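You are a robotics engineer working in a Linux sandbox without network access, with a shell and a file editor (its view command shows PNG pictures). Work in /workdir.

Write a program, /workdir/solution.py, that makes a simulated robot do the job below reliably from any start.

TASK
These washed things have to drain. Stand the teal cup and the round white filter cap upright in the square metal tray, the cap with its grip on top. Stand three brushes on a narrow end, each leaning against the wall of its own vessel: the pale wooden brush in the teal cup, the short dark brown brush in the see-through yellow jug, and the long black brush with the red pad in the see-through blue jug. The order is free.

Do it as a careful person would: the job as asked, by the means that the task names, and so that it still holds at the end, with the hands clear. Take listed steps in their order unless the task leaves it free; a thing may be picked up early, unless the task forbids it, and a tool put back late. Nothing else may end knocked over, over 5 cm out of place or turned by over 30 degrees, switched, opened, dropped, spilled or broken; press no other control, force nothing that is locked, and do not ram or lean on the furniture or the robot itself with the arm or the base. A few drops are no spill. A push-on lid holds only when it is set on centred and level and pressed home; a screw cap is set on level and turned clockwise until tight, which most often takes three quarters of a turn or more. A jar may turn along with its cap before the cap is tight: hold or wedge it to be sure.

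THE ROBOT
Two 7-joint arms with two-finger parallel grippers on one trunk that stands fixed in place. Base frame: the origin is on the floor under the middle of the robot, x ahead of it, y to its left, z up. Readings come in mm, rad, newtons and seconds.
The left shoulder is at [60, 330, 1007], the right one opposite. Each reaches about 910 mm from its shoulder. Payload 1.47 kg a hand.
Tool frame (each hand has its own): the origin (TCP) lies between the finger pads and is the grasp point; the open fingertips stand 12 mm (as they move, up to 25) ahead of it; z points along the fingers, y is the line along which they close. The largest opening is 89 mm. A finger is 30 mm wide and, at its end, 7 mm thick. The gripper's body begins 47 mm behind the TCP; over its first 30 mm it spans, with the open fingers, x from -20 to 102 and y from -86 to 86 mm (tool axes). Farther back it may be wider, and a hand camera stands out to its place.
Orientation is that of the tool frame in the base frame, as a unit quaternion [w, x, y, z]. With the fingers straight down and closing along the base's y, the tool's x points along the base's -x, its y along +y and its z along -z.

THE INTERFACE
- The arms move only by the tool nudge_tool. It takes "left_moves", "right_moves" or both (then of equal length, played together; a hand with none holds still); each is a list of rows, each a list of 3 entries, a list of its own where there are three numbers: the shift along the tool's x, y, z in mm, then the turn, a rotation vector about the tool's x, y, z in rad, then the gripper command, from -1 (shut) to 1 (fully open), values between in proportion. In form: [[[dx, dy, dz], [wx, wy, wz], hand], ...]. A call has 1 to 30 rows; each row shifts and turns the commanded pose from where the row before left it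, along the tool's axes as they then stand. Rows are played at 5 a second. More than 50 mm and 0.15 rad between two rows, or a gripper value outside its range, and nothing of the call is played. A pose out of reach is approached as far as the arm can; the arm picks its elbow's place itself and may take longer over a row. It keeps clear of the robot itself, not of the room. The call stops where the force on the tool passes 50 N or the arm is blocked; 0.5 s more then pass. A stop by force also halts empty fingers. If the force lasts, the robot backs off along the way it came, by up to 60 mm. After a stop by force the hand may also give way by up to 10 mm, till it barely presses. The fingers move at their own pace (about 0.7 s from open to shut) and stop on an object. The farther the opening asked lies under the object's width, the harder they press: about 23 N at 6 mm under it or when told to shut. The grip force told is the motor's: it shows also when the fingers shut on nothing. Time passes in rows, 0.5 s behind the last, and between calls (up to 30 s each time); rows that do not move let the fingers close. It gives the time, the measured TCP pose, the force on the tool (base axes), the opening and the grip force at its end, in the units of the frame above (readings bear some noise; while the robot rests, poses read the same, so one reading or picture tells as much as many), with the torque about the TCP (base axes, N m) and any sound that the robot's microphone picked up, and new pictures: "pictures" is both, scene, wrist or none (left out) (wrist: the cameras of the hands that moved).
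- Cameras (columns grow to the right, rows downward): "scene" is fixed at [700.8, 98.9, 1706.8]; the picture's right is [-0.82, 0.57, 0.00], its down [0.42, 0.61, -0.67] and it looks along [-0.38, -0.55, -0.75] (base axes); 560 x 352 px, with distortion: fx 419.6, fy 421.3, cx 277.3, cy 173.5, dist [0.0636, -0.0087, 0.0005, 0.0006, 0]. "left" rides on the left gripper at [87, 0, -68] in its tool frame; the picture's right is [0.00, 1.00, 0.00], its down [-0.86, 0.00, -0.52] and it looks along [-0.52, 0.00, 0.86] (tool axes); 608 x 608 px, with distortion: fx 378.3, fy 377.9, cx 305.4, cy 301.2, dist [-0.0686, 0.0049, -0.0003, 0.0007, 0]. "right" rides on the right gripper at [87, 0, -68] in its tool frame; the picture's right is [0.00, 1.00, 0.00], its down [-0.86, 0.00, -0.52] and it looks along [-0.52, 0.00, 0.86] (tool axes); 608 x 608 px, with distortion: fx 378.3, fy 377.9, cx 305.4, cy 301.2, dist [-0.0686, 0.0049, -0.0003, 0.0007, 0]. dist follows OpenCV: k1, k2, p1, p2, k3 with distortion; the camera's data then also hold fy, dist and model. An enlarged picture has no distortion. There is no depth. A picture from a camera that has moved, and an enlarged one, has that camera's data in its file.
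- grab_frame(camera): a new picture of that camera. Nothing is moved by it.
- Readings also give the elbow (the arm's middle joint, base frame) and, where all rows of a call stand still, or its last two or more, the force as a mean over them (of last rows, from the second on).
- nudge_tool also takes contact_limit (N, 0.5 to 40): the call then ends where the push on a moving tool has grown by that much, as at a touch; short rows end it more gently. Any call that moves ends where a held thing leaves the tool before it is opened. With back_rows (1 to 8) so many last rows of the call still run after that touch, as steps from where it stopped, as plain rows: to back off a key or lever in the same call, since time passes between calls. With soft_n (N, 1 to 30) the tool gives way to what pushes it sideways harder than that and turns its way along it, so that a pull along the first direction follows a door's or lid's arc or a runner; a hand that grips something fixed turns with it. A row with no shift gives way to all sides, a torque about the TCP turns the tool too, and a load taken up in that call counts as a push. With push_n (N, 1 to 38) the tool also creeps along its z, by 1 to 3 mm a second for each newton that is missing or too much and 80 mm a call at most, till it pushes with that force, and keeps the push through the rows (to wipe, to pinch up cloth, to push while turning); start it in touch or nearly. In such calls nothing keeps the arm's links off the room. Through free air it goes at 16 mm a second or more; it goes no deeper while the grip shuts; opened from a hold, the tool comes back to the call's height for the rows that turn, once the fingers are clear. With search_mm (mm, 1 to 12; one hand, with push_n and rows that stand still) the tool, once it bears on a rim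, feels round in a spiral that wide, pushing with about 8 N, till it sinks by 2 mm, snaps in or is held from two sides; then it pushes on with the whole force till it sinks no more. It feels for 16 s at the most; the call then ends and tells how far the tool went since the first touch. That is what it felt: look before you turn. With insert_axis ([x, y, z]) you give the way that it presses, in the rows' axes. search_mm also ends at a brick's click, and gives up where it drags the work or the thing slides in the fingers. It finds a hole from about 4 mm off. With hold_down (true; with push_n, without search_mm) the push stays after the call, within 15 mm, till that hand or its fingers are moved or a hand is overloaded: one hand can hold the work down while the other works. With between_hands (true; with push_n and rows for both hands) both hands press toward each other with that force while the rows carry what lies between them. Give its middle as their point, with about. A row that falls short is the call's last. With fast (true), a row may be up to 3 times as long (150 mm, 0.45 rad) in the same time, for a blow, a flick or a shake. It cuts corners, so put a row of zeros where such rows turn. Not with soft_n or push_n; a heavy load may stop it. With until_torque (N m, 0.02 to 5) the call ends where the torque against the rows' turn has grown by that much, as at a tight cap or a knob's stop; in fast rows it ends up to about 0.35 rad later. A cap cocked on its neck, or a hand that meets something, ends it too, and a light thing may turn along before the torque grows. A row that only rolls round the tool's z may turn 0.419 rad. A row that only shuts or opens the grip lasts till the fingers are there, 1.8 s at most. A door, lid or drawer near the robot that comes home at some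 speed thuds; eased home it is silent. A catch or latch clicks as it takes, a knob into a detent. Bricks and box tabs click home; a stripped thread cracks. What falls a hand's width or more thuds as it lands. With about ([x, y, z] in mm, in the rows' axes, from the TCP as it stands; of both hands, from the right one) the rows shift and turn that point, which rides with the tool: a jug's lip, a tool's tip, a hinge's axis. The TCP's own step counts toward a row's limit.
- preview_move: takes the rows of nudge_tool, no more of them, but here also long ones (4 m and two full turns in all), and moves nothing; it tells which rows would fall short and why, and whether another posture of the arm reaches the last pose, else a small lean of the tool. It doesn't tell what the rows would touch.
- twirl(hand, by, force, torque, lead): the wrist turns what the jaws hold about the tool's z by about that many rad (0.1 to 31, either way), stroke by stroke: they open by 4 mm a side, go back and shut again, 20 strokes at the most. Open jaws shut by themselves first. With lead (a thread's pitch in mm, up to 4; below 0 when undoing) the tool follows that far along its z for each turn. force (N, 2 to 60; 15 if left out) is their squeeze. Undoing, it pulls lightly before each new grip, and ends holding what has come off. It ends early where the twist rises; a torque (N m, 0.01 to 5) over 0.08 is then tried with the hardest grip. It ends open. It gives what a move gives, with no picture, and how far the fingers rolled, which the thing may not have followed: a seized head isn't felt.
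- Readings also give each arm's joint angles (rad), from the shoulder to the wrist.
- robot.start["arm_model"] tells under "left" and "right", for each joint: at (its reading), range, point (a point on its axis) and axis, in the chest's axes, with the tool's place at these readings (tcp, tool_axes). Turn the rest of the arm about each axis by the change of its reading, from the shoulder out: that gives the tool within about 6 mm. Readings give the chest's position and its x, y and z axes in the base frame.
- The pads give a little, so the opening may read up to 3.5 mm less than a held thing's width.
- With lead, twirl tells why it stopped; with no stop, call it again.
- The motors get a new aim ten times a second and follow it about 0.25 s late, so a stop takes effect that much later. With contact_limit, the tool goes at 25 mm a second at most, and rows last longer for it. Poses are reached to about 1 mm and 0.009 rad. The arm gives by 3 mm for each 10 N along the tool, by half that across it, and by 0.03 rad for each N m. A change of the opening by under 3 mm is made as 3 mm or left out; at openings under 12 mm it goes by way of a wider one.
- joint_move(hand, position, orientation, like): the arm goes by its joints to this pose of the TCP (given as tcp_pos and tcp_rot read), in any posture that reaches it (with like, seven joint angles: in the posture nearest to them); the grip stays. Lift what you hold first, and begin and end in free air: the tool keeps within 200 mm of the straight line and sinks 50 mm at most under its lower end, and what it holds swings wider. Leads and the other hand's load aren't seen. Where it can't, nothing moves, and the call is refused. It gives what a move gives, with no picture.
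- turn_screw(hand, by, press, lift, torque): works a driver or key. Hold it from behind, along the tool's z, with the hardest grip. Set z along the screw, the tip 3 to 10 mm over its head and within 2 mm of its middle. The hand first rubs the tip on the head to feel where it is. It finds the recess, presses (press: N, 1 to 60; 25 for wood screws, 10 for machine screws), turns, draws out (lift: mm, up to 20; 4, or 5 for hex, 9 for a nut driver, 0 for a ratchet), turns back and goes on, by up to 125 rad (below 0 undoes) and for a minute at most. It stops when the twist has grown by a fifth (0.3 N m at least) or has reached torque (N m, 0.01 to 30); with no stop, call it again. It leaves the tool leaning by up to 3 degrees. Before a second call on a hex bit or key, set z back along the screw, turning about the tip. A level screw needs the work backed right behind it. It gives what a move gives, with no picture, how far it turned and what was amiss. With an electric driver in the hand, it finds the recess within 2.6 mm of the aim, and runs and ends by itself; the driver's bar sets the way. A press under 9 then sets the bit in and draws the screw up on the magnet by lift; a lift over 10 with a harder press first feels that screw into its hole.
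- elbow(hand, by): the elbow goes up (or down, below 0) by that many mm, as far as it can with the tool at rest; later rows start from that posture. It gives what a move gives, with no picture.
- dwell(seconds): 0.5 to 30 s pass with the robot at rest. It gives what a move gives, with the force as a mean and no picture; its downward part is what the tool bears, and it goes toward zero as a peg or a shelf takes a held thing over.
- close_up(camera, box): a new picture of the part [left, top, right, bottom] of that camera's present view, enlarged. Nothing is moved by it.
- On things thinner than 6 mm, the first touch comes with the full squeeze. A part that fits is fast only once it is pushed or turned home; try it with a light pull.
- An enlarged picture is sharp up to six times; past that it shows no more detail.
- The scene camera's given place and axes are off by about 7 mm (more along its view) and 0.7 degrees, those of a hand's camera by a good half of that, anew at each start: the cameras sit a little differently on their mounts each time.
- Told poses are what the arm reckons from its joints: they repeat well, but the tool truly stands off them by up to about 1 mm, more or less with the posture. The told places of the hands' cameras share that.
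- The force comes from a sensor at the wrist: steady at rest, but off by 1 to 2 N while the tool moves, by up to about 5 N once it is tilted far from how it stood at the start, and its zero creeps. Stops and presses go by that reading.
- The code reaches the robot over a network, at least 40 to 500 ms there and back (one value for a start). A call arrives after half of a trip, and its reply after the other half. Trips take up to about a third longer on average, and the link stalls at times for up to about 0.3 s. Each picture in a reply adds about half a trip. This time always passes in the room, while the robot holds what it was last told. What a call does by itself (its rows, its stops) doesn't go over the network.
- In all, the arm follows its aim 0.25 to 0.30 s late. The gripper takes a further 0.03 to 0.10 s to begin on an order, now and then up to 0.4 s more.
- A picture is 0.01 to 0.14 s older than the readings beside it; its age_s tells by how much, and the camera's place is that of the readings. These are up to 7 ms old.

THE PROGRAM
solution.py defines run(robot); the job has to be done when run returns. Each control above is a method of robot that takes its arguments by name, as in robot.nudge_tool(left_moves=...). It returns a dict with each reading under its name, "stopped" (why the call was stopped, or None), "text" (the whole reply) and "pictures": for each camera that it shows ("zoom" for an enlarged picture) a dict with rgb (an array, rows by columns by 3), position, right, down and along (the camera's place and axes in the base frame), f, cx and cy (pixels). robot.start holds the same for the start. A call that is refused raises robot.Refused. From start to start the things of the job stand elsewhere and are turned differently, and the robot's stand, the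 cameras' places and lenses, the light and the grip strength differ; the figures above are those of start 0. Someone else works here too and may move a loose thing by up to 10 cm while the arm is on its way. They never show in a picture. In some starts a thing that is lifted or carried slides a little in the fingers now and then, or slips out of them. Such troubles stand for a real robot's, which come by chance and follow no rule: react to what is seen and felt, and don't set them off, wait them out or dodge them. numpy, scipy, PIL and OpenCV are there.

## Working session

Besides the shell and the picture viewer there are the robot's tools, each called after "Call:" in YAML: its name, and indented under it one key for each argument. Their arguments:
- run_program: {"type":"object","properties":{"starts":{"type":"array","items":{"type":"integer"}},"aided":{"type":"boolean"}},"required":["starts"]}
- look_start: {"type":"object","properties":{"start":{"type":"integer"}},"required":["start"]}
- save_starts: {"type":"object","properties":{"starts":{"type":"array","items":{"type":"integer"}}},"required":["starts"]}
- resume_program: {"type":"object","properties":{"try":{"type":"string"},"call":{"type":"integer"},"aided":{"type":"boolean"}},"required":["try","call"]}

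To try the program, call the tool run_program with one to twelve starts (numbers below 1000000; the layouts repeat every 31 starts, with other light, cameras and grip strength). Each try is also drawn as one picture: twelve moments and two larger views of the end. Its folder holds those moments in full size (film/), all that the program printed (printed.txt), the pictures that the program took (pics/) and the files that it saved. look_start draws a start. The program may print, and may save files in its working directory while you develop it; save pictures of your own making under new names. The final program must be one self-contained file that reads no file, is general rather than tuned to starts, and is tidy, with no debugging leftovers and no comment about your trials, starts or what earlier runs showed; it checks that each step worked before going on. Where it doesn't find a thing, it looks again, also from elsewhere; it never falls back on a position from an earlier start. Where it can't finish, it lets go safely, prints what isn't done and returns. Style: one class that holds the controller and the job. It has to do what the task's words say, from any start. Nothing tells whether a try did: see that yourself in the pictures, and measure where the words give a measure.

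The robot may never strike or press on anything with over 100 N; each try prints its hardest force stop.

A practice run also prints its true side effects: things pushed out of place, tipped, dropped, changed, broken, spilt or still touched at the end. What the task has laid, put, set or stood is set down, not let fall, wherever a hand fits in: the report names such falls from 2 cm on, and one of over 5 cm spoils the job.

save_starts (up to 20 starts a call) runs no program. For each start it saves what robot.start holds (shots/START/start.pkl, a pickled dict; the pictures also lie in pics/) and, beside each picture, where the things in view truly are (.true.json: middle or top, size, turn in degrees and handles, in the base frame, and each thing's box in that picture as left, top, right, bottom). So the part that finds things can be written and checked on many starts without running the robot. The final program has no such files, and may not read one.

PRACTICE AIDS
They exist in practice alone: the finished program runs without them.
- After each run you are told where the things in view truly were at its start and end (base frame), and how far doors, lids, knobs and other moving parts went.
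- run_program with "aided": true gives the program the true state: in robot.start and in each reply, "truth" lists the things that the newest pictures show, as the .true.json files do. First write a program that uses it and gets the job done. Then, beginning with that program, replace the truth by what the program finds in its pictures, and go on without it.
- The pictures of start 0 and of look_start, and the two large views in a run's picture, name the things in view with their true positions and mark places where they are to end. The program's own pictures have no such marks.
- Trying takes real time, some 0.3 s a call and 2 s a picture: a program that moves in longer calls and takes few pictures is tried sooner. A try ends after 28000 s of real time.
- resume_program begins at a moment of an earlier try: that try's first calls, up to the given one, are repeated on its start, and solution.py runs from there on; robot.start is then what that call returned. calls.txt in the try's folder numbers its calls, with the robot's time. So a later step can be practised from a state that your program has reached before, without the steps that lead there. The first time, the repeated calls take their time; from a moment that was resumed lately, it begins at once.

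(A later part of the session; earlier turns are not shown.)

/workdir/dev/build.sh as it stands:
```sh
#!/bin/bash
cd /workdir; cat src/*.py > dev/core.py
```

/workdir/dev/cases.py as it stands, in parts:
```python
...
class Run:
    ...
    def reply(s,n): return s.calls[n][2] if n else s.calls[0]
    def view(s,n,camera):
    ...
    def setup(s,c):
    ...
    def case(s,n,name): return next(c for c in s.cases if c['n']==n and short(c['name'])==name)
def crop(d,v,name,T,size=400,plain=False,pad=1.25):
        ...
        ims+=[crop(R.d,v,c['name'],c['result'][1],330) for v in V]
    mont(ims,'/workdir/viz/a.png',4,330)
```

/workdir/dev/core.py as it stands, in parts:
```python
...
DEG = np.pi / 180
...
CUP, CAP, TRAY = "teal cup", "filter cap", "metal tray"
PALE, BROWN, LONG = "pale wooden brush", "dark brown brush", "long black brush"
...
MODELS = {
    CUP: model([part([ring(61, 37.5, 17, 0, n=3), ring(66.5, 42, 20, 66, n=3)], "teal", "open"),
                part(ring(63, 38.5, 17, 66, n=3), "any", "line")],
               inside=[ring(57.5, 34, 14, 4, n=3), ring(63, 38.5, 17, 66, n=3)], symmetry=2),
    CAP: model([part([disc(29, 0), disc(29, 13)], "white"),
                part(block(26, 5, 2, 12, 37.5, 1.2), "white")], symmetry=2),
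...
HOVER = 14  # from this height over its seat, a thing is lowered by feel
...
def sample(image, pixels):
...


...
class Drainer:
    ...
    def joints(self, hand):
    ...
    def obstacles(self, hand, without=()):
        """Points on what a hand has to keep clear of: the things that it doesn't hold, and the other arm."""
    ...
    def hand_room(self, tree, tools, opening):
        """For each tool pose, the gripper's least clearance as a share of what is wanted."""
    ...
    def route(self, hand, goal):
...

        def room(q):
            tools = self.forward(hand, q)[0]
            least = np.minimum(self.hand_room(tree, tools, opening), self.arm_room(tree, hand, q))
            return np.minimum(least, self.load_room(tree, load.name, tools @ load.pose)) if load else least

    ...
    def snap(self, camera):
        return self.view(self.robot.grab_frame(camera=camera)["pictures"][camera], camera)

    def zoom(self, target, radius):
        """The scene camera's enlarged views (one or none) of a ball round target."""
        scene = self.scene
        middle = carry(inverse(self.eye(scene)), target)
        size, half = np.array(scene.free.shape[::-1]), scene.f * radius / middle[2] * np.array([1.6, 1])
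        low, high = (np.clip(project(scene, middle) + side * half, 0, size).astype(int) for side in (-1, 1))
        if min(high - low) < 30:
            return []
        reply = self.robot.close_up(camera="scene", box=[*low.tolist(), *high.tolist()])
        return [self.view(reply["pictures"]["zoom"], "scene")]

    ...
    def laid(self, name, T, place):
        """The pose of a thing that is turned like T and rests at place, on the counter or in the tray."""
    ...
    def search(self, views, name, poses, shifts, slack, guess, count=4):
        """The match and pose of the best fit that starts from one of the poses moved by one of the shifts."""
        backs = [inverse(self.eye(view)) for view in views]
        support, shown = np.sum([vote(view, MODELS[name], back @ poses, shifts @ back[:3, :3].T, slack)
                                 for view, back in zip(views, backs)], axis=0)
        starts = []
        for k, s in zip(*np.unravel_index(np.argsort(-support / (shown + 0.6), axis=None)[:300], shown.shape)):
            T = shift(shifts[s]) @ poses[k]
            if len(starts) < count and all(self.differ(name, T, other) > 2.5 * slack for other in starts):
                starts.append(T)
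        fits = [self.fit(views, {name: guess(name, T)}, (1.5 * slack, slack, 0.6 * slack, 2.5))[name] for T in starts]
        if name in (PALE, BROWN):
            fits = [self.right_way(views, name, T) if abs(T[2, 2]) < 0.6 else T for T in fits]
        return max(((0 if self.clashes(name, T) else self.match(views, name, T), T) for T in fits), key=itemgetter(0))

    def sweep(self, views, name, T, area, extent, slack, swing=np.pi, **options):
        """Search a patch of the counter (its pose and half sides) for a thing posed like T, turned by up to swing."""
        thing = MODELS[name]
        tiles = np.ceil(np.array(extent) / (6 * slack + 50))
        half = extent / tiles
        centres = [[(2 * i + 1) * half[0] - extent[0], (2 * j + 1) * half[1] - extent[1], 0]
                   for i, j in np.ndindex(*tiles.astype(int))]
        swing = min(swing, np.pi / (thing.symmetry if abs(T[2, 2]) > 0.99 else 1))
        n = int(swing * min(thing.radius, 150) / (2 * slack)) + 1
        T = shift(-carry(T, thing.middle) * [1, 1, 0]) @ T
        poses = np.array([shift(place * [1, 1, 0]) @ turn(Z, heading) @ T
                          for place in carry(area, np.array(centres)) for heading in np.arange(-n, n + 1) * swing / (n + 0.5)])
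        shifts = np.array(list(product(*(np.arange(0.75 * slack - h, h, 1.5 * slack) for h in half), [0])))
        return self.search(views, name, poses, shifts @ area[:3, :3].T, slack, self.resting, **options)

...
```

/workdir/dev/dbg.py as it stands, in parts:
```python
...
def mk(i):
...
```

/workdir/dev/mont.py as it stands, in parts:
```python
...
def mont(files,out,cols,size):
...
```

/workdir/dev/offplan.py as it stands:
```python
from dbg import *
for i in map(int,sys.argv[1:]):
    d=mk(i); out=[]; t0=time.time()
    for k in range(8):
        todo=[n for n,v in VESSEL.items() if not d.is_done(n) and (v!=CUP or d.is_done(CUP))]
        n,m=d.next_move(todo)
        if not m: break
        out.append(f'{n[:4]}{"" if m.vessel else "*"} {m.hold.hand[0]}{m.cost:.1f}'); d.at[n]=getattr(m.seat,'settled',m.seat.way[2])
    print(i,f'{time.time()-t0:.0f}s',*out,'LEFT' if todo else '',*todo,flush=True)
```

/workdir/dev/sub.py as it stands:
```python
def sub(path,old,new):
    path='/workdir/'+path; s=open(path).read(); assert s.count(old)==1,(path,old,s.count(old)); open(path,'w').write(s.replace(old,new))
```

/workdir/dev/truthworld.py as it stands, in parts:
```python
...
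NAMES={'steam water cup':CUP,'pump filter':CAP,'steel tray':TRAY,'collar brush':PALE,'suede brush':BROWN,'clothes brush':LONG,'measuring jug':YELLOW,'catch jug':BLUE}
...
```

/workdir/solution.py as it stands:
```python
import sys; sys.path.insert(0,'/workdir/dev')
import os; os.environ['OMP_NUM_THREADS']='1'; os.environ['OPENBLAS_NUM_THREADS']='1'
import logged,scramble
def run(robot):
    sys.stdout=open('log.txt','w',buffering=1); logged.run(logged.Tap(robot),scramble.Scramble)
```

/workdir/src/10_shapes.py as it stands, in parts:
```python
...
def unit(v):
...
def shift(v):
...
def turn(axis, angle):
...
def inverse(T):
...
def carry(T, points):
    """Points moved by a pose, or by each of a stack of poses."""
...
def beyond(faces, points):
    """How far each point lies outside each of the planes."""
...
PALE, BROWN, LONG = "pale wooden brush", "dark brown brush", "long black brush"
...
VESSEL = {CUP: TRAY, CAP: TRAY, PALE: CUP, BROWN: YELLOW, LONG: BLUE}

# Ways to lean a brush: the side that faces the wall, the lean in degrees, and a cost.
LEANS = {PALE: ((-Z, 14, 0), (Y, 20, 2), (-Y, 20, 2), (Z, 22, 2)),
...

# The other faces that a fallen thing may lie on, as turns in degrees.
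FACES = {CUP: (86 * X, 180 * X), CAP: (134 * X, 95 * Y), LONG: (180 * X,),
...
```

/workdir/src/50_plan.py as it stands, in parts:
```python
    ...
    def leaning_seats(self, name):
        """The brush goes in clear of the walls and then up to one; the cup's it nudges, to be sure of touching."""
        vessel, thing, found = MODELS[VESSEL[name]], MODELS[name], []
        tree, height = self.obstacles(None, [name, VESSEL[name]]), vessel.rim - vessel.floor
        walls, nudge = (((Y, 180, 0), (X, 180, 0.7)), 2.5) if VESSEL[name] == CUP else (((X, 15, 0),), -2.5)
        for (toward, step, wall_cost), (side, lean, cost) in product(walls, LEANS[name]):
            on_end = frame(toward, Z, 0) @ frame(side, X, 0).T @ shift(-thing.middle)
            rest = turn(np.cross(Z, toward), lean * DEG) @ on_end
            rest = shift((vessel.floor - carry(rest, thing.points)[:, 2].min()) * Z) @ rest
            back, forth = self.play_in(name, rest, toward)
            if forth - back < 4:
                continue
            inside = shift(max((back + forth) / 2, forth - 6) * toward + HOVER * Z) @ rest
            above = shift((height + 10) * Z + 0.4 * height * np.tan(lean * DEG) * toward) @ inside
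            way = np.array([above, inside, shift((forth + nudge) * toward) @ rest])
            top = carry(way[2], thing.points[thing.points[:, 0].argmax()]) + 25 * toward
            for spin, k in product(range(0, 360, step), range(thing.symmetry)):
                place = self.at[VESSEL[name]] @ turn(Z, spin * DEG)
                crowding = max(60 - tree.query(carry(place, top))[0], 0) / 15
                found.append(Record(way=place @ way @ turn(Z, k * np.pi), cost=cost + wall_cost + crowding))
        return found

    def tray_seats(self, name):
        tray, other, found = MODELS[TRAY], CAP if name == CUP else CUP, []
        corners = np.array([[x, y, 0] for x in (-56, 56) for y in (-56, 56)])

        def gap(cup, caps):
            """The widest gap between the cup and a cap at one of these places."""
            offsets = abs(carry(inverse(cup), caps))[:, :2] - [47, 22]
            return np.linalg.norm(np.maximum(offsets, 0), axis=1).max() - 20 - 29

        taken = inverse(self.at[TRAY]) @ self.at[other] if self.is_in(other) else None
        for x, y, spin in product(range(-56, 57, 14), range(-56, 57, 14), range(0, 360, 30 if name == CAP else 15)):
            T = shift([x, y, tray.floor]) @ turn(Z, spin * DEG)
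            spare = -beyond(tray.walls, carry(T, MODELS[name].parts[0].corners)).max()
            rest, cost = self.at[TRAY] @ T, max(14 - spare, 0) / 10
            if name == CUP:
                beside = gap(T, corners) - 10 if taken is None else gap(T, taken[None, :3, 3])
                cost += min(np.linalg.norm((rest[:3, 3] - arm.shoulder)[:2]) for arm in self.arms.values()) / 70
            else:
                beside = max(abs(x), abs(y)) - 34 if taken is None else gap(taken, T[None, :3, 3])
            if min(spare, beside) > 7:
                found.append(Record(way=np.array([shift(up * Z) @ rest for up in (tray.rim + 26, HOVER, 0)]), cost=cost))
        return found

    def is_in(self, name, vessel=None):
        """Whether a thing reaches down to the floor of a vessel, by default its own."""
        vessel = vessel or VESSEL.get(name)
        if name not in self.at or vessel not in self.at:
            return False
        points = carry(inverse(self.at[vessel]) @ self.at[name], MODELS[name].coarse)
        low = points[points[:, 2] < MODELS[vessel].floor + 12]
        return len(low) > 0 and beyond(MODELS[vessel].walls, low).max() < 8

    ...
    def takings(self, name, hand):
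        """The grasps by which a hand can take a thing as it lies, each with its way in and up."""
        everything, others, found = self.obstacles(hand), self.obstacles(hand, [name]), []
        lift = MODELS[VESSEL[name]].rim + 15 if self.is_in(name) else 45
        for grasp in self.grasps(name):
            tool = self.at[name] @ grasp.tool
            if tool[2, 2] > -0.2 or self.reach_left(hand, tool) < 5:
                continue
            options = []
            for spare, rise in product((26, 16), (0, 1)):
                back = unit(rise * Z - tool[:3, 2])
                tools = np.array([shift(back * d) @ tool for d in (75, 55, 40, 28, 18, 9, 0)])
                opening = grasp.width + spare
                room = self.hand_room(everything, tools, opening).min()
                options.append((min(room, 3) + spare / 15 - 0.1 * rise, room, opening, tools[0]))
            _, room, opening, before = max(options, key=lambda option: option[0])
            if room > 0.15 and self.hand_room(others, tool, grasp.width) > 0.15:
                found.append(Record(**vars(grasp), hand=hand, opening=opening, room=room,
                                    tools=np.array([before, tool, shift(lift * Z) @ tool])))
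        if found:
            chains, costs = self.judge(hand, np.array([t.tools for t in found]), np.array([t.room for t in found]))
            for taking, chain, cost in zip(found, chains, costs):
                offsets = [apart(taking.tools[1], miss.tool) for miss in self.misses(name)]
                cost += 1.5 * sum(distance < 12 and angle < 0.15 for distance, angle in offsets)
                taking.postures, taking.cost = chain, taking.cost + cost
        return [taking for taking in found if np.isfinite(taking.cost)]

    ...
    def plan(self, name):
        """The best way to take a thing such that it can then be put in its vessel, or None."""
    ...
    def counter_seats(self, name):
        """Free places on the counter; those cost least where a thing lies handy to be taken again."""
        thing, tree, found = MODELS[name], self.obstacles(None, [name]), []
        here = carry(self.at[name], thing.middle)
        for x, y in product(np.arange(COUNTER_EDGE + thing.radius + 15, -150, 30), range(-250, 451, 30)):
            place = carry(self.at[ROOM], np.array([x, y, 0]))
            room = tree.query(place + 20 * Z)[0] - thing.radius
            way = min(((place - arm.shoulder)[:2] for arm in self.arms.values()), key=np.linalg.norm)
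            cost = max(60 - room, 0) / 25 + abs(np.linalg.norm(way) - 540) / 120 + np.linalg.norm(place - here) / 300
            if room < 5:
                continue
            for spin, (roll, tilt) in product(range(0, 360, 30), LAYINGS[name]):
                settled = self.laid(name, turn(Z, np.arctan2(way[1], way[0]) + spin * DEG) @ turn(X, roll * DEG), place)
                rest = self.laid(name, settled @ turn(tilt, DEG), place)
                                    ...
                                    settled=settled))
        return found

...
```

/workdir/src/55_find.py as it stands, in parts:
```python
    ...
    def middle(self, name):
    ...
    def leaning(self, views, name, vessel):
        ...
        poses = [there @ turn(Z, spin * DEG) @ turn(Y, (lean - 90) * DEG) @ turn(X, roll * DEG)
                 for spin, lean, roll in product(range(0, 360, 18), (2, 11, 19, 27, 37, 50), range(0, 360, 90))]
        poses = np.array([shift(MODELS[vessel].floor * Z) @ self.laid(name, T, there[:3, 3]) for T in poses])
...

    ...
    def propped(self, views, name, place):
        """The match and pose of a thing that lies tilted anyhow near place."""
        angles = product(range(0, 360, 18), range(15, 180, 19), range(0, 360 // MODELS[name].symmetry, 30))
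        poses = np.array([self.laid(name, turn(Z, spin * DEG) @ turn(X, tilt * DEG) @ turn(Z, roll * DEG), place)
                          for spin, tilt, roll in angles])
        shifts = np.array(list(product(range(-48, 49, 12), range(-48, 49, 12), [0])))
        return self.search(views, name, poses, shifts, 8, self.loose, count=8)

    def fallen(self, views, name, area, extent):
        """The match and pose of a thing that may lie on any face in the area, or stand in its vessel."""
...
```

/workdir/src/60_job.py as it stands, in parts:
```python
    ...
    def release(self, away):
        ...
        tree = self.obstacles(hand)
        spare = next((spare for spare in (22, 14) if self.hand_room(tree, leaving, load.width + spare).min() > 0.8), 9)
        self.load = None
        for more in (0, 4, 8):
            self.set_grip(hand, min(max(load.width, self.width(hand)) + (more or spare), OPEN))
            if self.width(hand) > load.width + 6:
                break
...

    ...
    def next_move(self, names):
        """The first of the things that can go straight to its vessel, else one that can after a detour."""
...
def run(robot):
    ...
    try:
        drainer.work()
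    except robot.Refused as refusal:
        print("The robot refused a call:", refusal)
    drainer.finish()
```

```bash
cd /workdir && PYTHONPATH=dev python - <<'E'
from sub import sub
sub('src/55_find.py','range(15, 180, 19)','range(0, 180, 18)')
sub('src/55_find.py','''product(range(-48, 49, 12), range(-48, 49, 12), [0])''','''product(range(-48, 49, 12), range(-48, 49, 12), range(0, 46, 15))''')
sub('src/55_find.py','a thing that lies tilted anyhow near place','a thing that is propped up or perched anyhow near place')
sub('src/55_find.py','(2, 11, 19, 27, 37, 50)','(2, 11, 19, 27, 37, 50, 70, 90)')
E
bash dev/build.sh; cd dev; cat > tprop.py <<'E'
from cases import *
ims=[]
for run,n,a,b,cn,cname in(('020_start227',CUP,38,46,75,'cup'),('020_start222',PALE,158,166,166,'pale')):
    R=Run(run); R.setup(R.case(cn,cname)); d=R.d
    V=[R.view(k,R.calls[k][1]['camera']) for k in range(a,b+1) if R.calls[k][0] in('grab_frame','close_up')]
    t=[t for k in range(a,b+1) for t in R.reply(k).get('truth',[]) if NAMES.get(t['name'])==n][-1]; del d.at[n]; t0=time.time()
    m,T=d.fallen(V,n,shift(np.array(t['centre'])+[30,-20,0]),(200,200)); print(n,m,carry(T,MODELS[n].middle)-t['centre'],np.arccos(T[2,2])/DEG,t['tilt'],time.time()-t0)
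    ims+=[crop(d,v,n,T,330,pad=1.4) for v in V]
mont(ims,'/workdir/viz/a.png',4,330)
E
python tprop.py; cat > troom3.py <<'E'
from dbg import *
for i in map(int,sys.argv[1:]):
    out=[]
    for roll in (0,90,180):
        d=mk(i); n=BROWN; d.at[n]=d.laid(n,d.at[n]@turn(X,roll*DEG),d.middle(n)); m=d.plan(n)
        if m:
            tree=d.obstacles(m.hold.hand,[n]); away=(m.tools[3]-m.tools[2])[:3,3]; L=np.array([shift(s*away)@m.tools[2] for s in (0,.15,.35,.6,1)])
            out.append(f"{roll}:{np.array([d.hand_room(tree,L,m.hold.width+s).min() for s in (0,5,9,14,22)])}")
    print(i,*out)
E
python troom3.py 0 5 8 12 & python troom3.py 15 27 3 9; wait
```

```text
teal cup 0.7934303492937974 [ 0.4  0.1 -0.1] 2.162659637759635 2 13.076440572738647
pale wooden brush 0.39285514133738947 [-1.9  0.  -0.6] 92.7320077045407 89 6.875318765640259
0
5 0:[ 1.93  1.45  1.02  0.54 -0.17]
8 0:[ 2.07  1.85  1.41  0.83 -0.17] 90:[ 0.91  0.36  0.03 -0.52 -1.45] 180:[ 1.22  0.83  0.5   0.   -0.69]
12
15 0:[ 2.07  1.85  1.41  0.83 -0.17] 90:[ 0.94  0.38  0.02 -0.51 -1.47] 180:[ 1.21  0.82  0.56 -0.04 -0.54]
27 0:[ 2.07  1.87  1.41  0.84 -0.19] 90:[ 0.94  0.38  0.01 -0.51 -1.47] 180:[ 1.2   0.82  0.52  0.01 -0.61]
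3 0:[ 1.96  1.68  1.3   0.76 -0.13] 90:[ 0.94  0.36  0.03 -0.46 -1.43] 180:[ 1.22  0.83  0.5  -0.01 -0.69]
9 0:[ 2.08  1.86  1.41  0.84 -0.15] 90:[ 0.94  0.38  0.01 -0.51 -1.47] 180:[ 1.22  0.83  0.5  -0.01 -0.69]
```

View /workdir/viz/a.png

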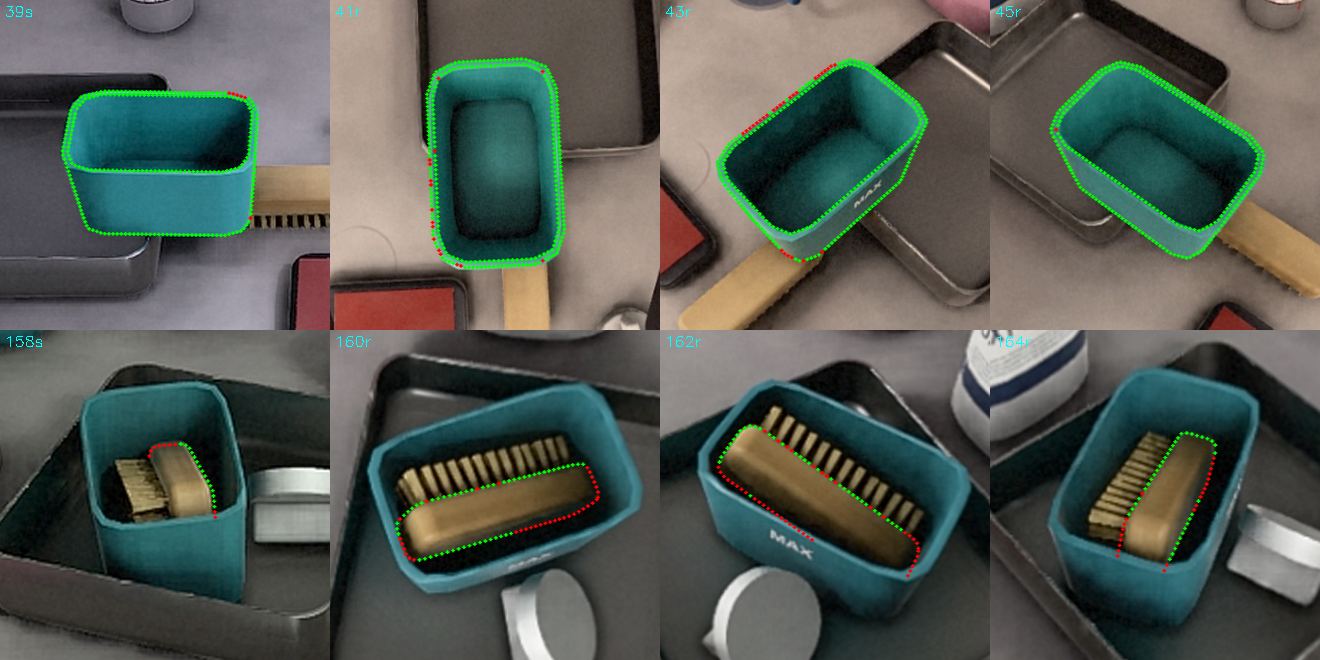

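```bash
cd /workdir && PYTHONPATH=dev python - <<'E'
from sub import sub
sub('src/50_plan.py','''        walls, nudge = (((Y, 180, 0), (X, 180, 0.7)), 2.5) if VESSEL[name] == CUP else (((X, 15, 0),), -2.5)
        for (toward, step, wall_cost), (side, lean, cost) in product(walls, LEANS[name]):
''','''        step, nudge = (180, 2.5) if VESSEL[name] == CUP else (15, -1)
        for toward, side, lean, cost in LEANS[name]:
''')
sub('src/50_plan.py','cost + wall_cost + crowding','cost + crowding')
s=open('/workdir/src/10_shapes.py').read()
a=s.index('# Ways to lean a brush'); b=s.index('# The other faces')
s=s[:a]+'''# Ways to lean a brush: toward which wall of its vessel, with which side, by how many degrees, and a cost.
LEANS = {PALE: ((Y, -Z, 14, 0), (Y, Z, 22, 2), (Y, Y, 20, 3), (Y, -Y, 20, 3), (X, -Z, 14, 2)),
         BROWN: ((X, -Z, 15, 0), (X, Z, 22, 2), (X, Y, 20, 3), (X, -Y, 20, 3)),
         LONG: ((X, -Z, 13, 0), (X, Z, 13, 0.2))}

'''+s[b:]
open('/workdir/src/10_shapes.py','w').write(s)
sub('src/50_plan.py','product((26, 16), (0, 1))','product((26, 16, 9), (0, 1))')
sub('src/50_plan.py','key=lambda option: option[0]','key=itemgetter(0)')
sub('src/60_job.py','''        spare = next((spare for spare in (22, 14) if self.hand_room(tree, leaving, load.width + spare).min() > 0.8), 9)
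''','''        spare = next((s for s in (22, 14, 9) if self.hand_room(tree, leaving, load.width + s).min() > 0.8), 5)
''')
sub('src/60_job.py','''load.width + 6:''','''load.width + min(spare - 2.5, 6):''')
E
bash dev/build.sh; cd dev; sed -i 's/{m.cost:.1f}/{m.cost:.1f}{kind(d,n,m)}/' offplan.py; sed -i '1a def kind(d,n,m):\n    if n!=PALE or not m.vessel: return ""\n    T=inverse(d.at[CUP])@m.seat.way[2]; return "["+"XY"[int(abs(T[1,0])>.1)]+("b" if T[2,2]>.1 else "k" if T[2,2]<-.1 else "s")+"]"' offplan.py; (python offplan.py $(seq 0 2 30) > /tmp/a.txt & python offplan.py $(seq 1 2 29) > /tmp/b.txt; wait); sort -n /tmp/a.txt /tmp/b.txt | grep -vE "\[Yb\] dark [lr][12]\.. long [lr][01]\.. $"
```

```text
5 9s teal r12.0 filt r4.0 pale r4.0[Xb] dark l5.6 long l1.3 
12 10s teal r11.7 filt r2.9 pale r3.1[Xb] dark l6.1 long l1.3 
14 11s teal r11.0 filt r2.5 pale r3.6[Xb] dark l2.0 long r1.0 
18 20s teal l9.0 filt l1.7 pale l1.3[Yb] long l1.7 dark* l4.8 dark l3.8 
25 19s teal r10.4 filt r2.7 pale r2.0[Yb] long l1.1 dark* l2.1 dark l2.5 
27 9s teal r11.0 filt r2.6 pale r3.7[Xb] dark l2.1 long l1.2 
```

```bash
cd /workdir && PYTHONPATH=dev python - <<'E'
from sub import sub
sub('src/50_plan.py','''                cost += min(np.linalg.norm((rest[:3, 3] - arm.shoulder)[:2]) for arm in self.arms.values()) / 70
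''','''                way = self.from_shoulder(rest[:3, 3])
                cost += np.linalg.norm(way) / 70 + 1.5 * (unit(way) @ rest[:2, 0]) ** 2
''')
sub('src/50_plan.py','''    def tray_seats(self, name):
''','''    def from_shoulder(self, place):
        """The level way from the nearer shoulder to place."""
        return min(((place - arm.shoulder)[:2] for arm in self.arms.values()), key=np.linalg.norm)

    def tray_seats(self, name):
        """Places that leave room for the other thing; the cup is best near an arm, with a long side toward it."""
''')
sub('src/50_plan.py','''            way = min(((place - arm.shoulder)[:2] for arm in self.arms.values()), key=np.linalg.norm)
            cost = max(60''','''            way = self.from_shoulder(place)
            cost = max(60''')
E
bash dev/build.sh; cd dev; (python offplan.py $(seq 0 2 38) > /tmp/a.txt & python offplan.py $(seq 1 2 39) > /tmp/b.txt; wait); sort -n /tmp/a.txt /tmp/b.txt | grep -vE "filt [lr][123].. pale [lr][012]..\[Yb\] dark [lr][12]\.. long [lr][01]\.. $"
```

```text
4 10s teal r11.0 filt r6.2 pale r1.0[Yb] dark l1.8 long l1.1 
5 90s teal r12.7 pale r1.5[Yb] dark l5.6 long l1.3 LEFT filter cap
8 12s teal r10.2 filt r4.0 pale r1.9[Yb] dark l1.9 long l1.1 
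12 9s teal r12.4 filt r4.2 pale r1.0[Yb] dark l6.1 long l1.3 
14 12s teal r11.2 filt r6.0 pale r0.9[Yb] dark l2.0 long r1.0 
18 18s teal l9.3 filt l2.7 pale l1.1[Yb] long l1.7 dark* l4.8 dark l3.8 
24 9s teal r7.9 filt r2.4 pale r6.0[Yb] dark r2.0 long r0.9 
25 19s teal r10.4 filt r2.7 pale r2.0[Yb] long l1.1 dark* l2.1 dark l2.5 
28 9s teal r11.0 filt r5.4 pale r1.0[Yb] dark l2.1 long l1.1 
35 10s teal r11.0 filt r7.1 pale r1.0[Yb] dark l1.8 long l1.1 
36 88s teal r12.7 pale r1.5[Yb] dark l5.3 long l1.3 LEFT filter cap
39 10s teal r10.2 filt r4.5 pale r1.9[Yb] dark l1.9 long l1.1 
```

```bash
cd /workdir && PYTHONPATH=dev python - <<'E'
from sub import sub
s=open('/workdir/src/50_plan.py').read()
a=s.index('    def tray_seats'); b=s.index('    def is_in')
s=s[:a]+'''    def tray_seats(self, name):
        """Places that leave the other thing room within reach. The cup is best with a long side toward the arm."""
        tray, other, found = MODELS[TRAY], CAP if name == CUP else CUP, []
        taken = inverse(self.at[TRAY]) @ self.at[other] if self.is_in(other) else None
        caps = np.array(list(product((-56, 56), (-56, 56), [0]))) if taken is None else taken[None, :3, 3]
        stretch = np.array([np.linalg.norm(self.from_shoulder(place)) for place in carry(self.at[TRAY], caps)])

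        def gaps(cup, places):
            """The gaps between the cup and a cap at each of these places."""
            offsets = abs(carry(inverse(cup), places))[:, :2] - [47, 22]
            return np.linalg.norm(np.maximum(offsets, 0), axis=1) - 20 - 29

        for x, y, spin in product(range(-56, 57, 14), range(-56, 57, 14), range(0, 360, 30 if name == CAP else 15)):
            T = shift([x, y, tray.floor]) @ turn(Z, spin * DEG)
            spare = -beyond(tray.walls, carry(T, MODELS[name].parts[0].corners)).max()
            if name == CUP:
                clear = gaps(T, caps) > (17 if taken is None else 7)
            else:
                clear = max(abs(x), abs(y)) > 41 if taken is None else gaps(taken, T[None, :3, 3]) > 7
            if spare < 7 or not np.any(clear):
                continue
            rest, cost = self.at[TRAY] @ T, max(14 - spare, 0) / 10
            if name == CUP:
                way = self.from_shoulder(rest[:3, 3])
                cost += np.linalg.norm(way) / 120 + 1.5 * (unit(way) @ rest[:2, 0]) ** 2
                cost += max(stretch[clear].min() - 770, 0) / 25
            found.append(Record(way=np.array([shift(up * Z) @ rest for up in (tray.rim + 26, HOVER, 0)]), cost=cost))
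        return found

'''+s[b:]
open('/workdir/src/50_plan.py','w').write(s)
E
bash dev/build.sh; cd dev; (python offplan.py $(seq 0 2 38) > /tmp/a.txt & python offplan.py $(seq 1 2 39) > /tmp/b.txt; wait); sort -n /tmp/a.txt /tmp/b.txt | grep -vE "filt [lr][12].. pale [lr][012]..\[Yb\] dark [lr][12]\.. long [lr][01]\.. $"
```

```text
4 10s teal r7.6 filt r5.3 pale r1.0[Yb] dark l1.8 long l1.1 
5 8s teal r8.9 filt r1.6 pale r4.1[Ys] dark l5.6 long l1.3 
12 9s teal r8.6 filt r1.8 pale r3.1[Xb] dark l6.1 long l1.3 
18 19s teal l5.7 filt l2.7 pale l1.1[Yb] long l1.7 dark* l4.8 dark l3.8 
24 10s teal r4.8 filt r2.4 pale r6.0[Yb] dark r2.0 long r0.9 
25 20s teal r6.4 filt r5.8 pale r1.7[Yb] long l1.1 dark* l2.1 dark l2.5 
35 11s teal r7.6 filt r6.3 pale r1.0[Yb] dark l1.8 long l1.1 
36 9s teal r8.9 filt r1.6 pale r4.1[Ys] dark l5.3 long l1.3 
```

```bash
cd /workdir && grep -E "see (yel|blue|tray) .* mv[0-9]{2,3}\." runs/01[3-9]*/log.txt runs/020*/log.txt | cut -c1-120 | head; cd dev; cat > offmove.py <<'E'
from dbg import *
rng=np.random.default_rng(int(sys.argv[1]))
for i in map(int,sys.argv[2:]):
  for n in (CUP,CAP,PALE,BROWN,LONG):
    d=mk(i)
    if n==PALE:
        for x in (CUP,CAP): d.at[x]=d.plan(x).seat.way[2]
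    if n in(BROWN,LONG):
        for x in (CUP,CAP,PALE)+((BROWN,) if n==LONG else ()): del d.at[x]
    tree=d.obstacles(None,[n])
    for _ in range(200):
        v=carry(turn(Z,rng.uniform(0,7)),X*rng.uniform(50,100)); T=d.laid(n,turn(Z,rng.uniform(-.3,.3))@d.at[n],d.middle(n)+v)
        if tree.query(carry(T,MODELS[n].coarse))[0].min()>12 and carry(inverse(d.at[ROOM])@T,MODELS[n].middle)[0]>COUNTER_EDGE+25: break
    d.at[n]=T; _,m=d.next_move([n])
    if not m or not m.vessel: print(i,n,v.round(),'detour' if m else 'NONE',flush=True)
E
(timeout 550 python offmove.py 1 $(seq 0 2 30) > /tmp/a.txt & timeout 550 python offmove.py 2 $(seq 1 2 29) > /tmp/b.txt; wait); cat /tmp/a.txt /tmp/b.txt
```

```text
runs/013_start25/log.txt:#62    see blue sss m0.51 mv11.2 e(6,-11,-0)
runs/013_start25/log.txt:#77    see tray rs m0.62 mv15.1 e(2,-17,-1)
runs/013_start25/log.txt:#98    see blue sss m0.51 mv11.0 e(6,-11,-0)
runs/013_start25/log.txt:#110    see tray rs m0.57 mv17.0 e(0,-4,-1)
runs/013_start25/log.txt:#138    see blue sss m0.50 mv11.1 e(6,-11,-0)
runs/013_start25/log.txt:#169    see blue sss m0.51 mv11.0 e(6,-11,-0)
runs/013_start25/log.txt:#180    see tray sss m0.46 rival0.52@22 mv10.3 e(4,-7,-1)
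runs/013_start25/log.txt:#180    see blue sss m0.51 mv10.7 e(6,-10,-0)
runs/013_start25/log.txt:#248    see blue sss m0.50 mv10.9 e(6,-11,-0)
runs/013_start25/log.txt:#272    see tray sss m0.45 rival0.50@28 mv10.7 e(4,-6,-1)
14 dark brown brush [43. 57.  0.] detour
5 dark brown brush [95.  2.  0.] detour
11 dark brown brush [62. 24.  0.] detour
15 dark brown brush [  8. -54.   0.] detour
19 dark brown brush [67. 56.  0.] detour
```

```bash
cd /workdir && PYTHONPATH=dev python - <<'E'
from sub import sub
sub('src/60_job.py','''    except robot.Refused as refusal:
        print("The robot refused a call:", refusal)
''','''    except Exception as error:  # whatever stops the work, the hands still have to let go
        print(f"The work was broken off: {error!r}")
''')
E
bash dev/build.sh; awk 'length>120{print FILENAME":"FNR": "$0}' src/*.py; python -m pyflakes dev/core.py 2>&1 | head; python - <<'E'
import re,ast
s=open('/workdir/dev/core.py').read(); t=ast.parse(s)
names=[n.name for n in ast.walk(t) if isinstance(n,ast.FunctionDef)]+[x.id for n in t.body if isinstance(n,ast.Assign) for x in ast.walk(n.targets[0]) if isinstance(x,ast.Name)]
print([n for n in names if len(re.findall(r'\b'+n+r'\b',s))<2])
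print([s[:m.start()].count('\n') for m in re.finditer(r'\n\n\n\n|\n\n\n    ',s)])
E
```

```text
src/20_pictures.py:79:             outer = 1.5 * np.clip(1 - (sample(view.light, pixels - aside) - sample(view.light, pixels + aside)) / 0.2, 0, 1)
src/40_see.py:196:                           for place in carry(area, np.array(centres)) for heading in np.arange(-n, n + 1) * swing / (n + 0.5)])
src/50_plan.py:174:         seat_cost = np.array([seat.cost for seat in seats]) + np.where(free > 0.6, 0.5 * np.maximum(3 - free, 0), np.inf)
src/60_job.py:64:         hold = Record(hand=load.hand, tool=inverse(load.pose), width=load.width, postures=[self.joints(load.hand)], cost=0)
python3.13: No module named pyflakes
['run', '__init__']
[280, 738]
```

```bash
cd /workdir && PYTHONPATH=dev python - <<'E'
from sub import sub
sub('src/20_pictures.py','''            outer = 1.5 * np.clip(1 - (sample(view.light, pixels - aside) - sample(view.light, pixels + aside)) / 0.2, 0, 1)
''','''            lighter = sample(view.light, pixels - aside) - sample(view.light, pixels + aside)
            outer = 1.5 * np.clip(1 - lighter / 0.2, 0, 1)
''')
sub('src/40_see.py','''        T = shift(-carry(T, thing.middle) * [1, 1, 0]) @ T
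''','''        headings = np.arange(-n, n + 1) * swing / (n + 0.5)
        T = shift(-carry(T, thing.middle) * [1, 1, 0]) @ T
''')
sub('src/40_see.py','for heading in np.arange(-n, n + 1) * swing / (n + 0.5)])','for heading in headings])')
sub('src/50_plan.py','''        seat_cost = np.array([seat.cost for seat in seats]) + np.where(''','''        seat_cost = [seat.cost for seat in seats] + np.where(''')
sub('src/60_job.py','''width=load.width, postures=[self.joints(load.hand)], cost=0)''','''width=load.width, cost=0,
                      postures=[self.joints(load.hand)])''')
sub('src/30_arm.py','''        def room(q):
''','''        def room(q):
''')
for f in ('10_shapes','30_arm'):
    p=f'/workdir/src/{f}.py'; s=open(p).read(); open(p,'w').write(s[:-1] if s.endswith('\n\n') else s)
E
bash dev/build.sh; python - <<'E'
import re
s=open('/workdir/dev/core.py').read()
print([s[:m.start()].count('\n') for m in re.finditer(r'\n\n\n\n|\n\n\n    ',s)]); print([m.group(0)[-30:] for m in re.finditer(r'[^\n]\n\n?# -+ \w+',s)])
E
cp solution.py dev/wrapper.py; cp dev/core.py solution.py; wc solution.py; nproc; echo $OMP_NUM_THREADS
```

```text
[]
['-------------------------- job']
 1597 10648 84820 solution.py
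2
```

```bash
cd /workdir && sed -i '1i\\' src/30_arm.py && bash dev/build.sh && cp dev/core.py solution.py && grep -n -B3 -A3 -- "-- job$" solution.py; cat > dev/ends.py <<'E'
import sys,glob,cv2,numpy as np,os
print(os.listdir(sys.argv[1]),sorted(os.listdir(sys.argv[1]+'/film')))
E
python dev/ends.py runs/020_start213; ls runs/020_start213/pics | tail -5; cat runs/020_start213/printed.txt | head -5
```

```text
462-    return support, shown
463-
464-
465:# --------------------------------------------------------------------- job
466-
467-class Drainer:
468-    """Looks, plans and moves till the five things stand where they can drain."""
['log.txt', 'film', 'calls.txt', 'solution.py', 'printed.txt', 'calls.pkl', 'cases.pkl', 'pics', 'film.png'] ['00_0s.png', '01_26s.png', '02_66s.png', '03_92s.png', '04_125s.png', '05_176s.png', '06_213s.png', '07_277s.png', '08_345s.png', '09_431s.png', '10_504s.png', '11_617s.png']
314_zoom.png
316_left.json
316_left.png
318_left.json
318_left.png
```

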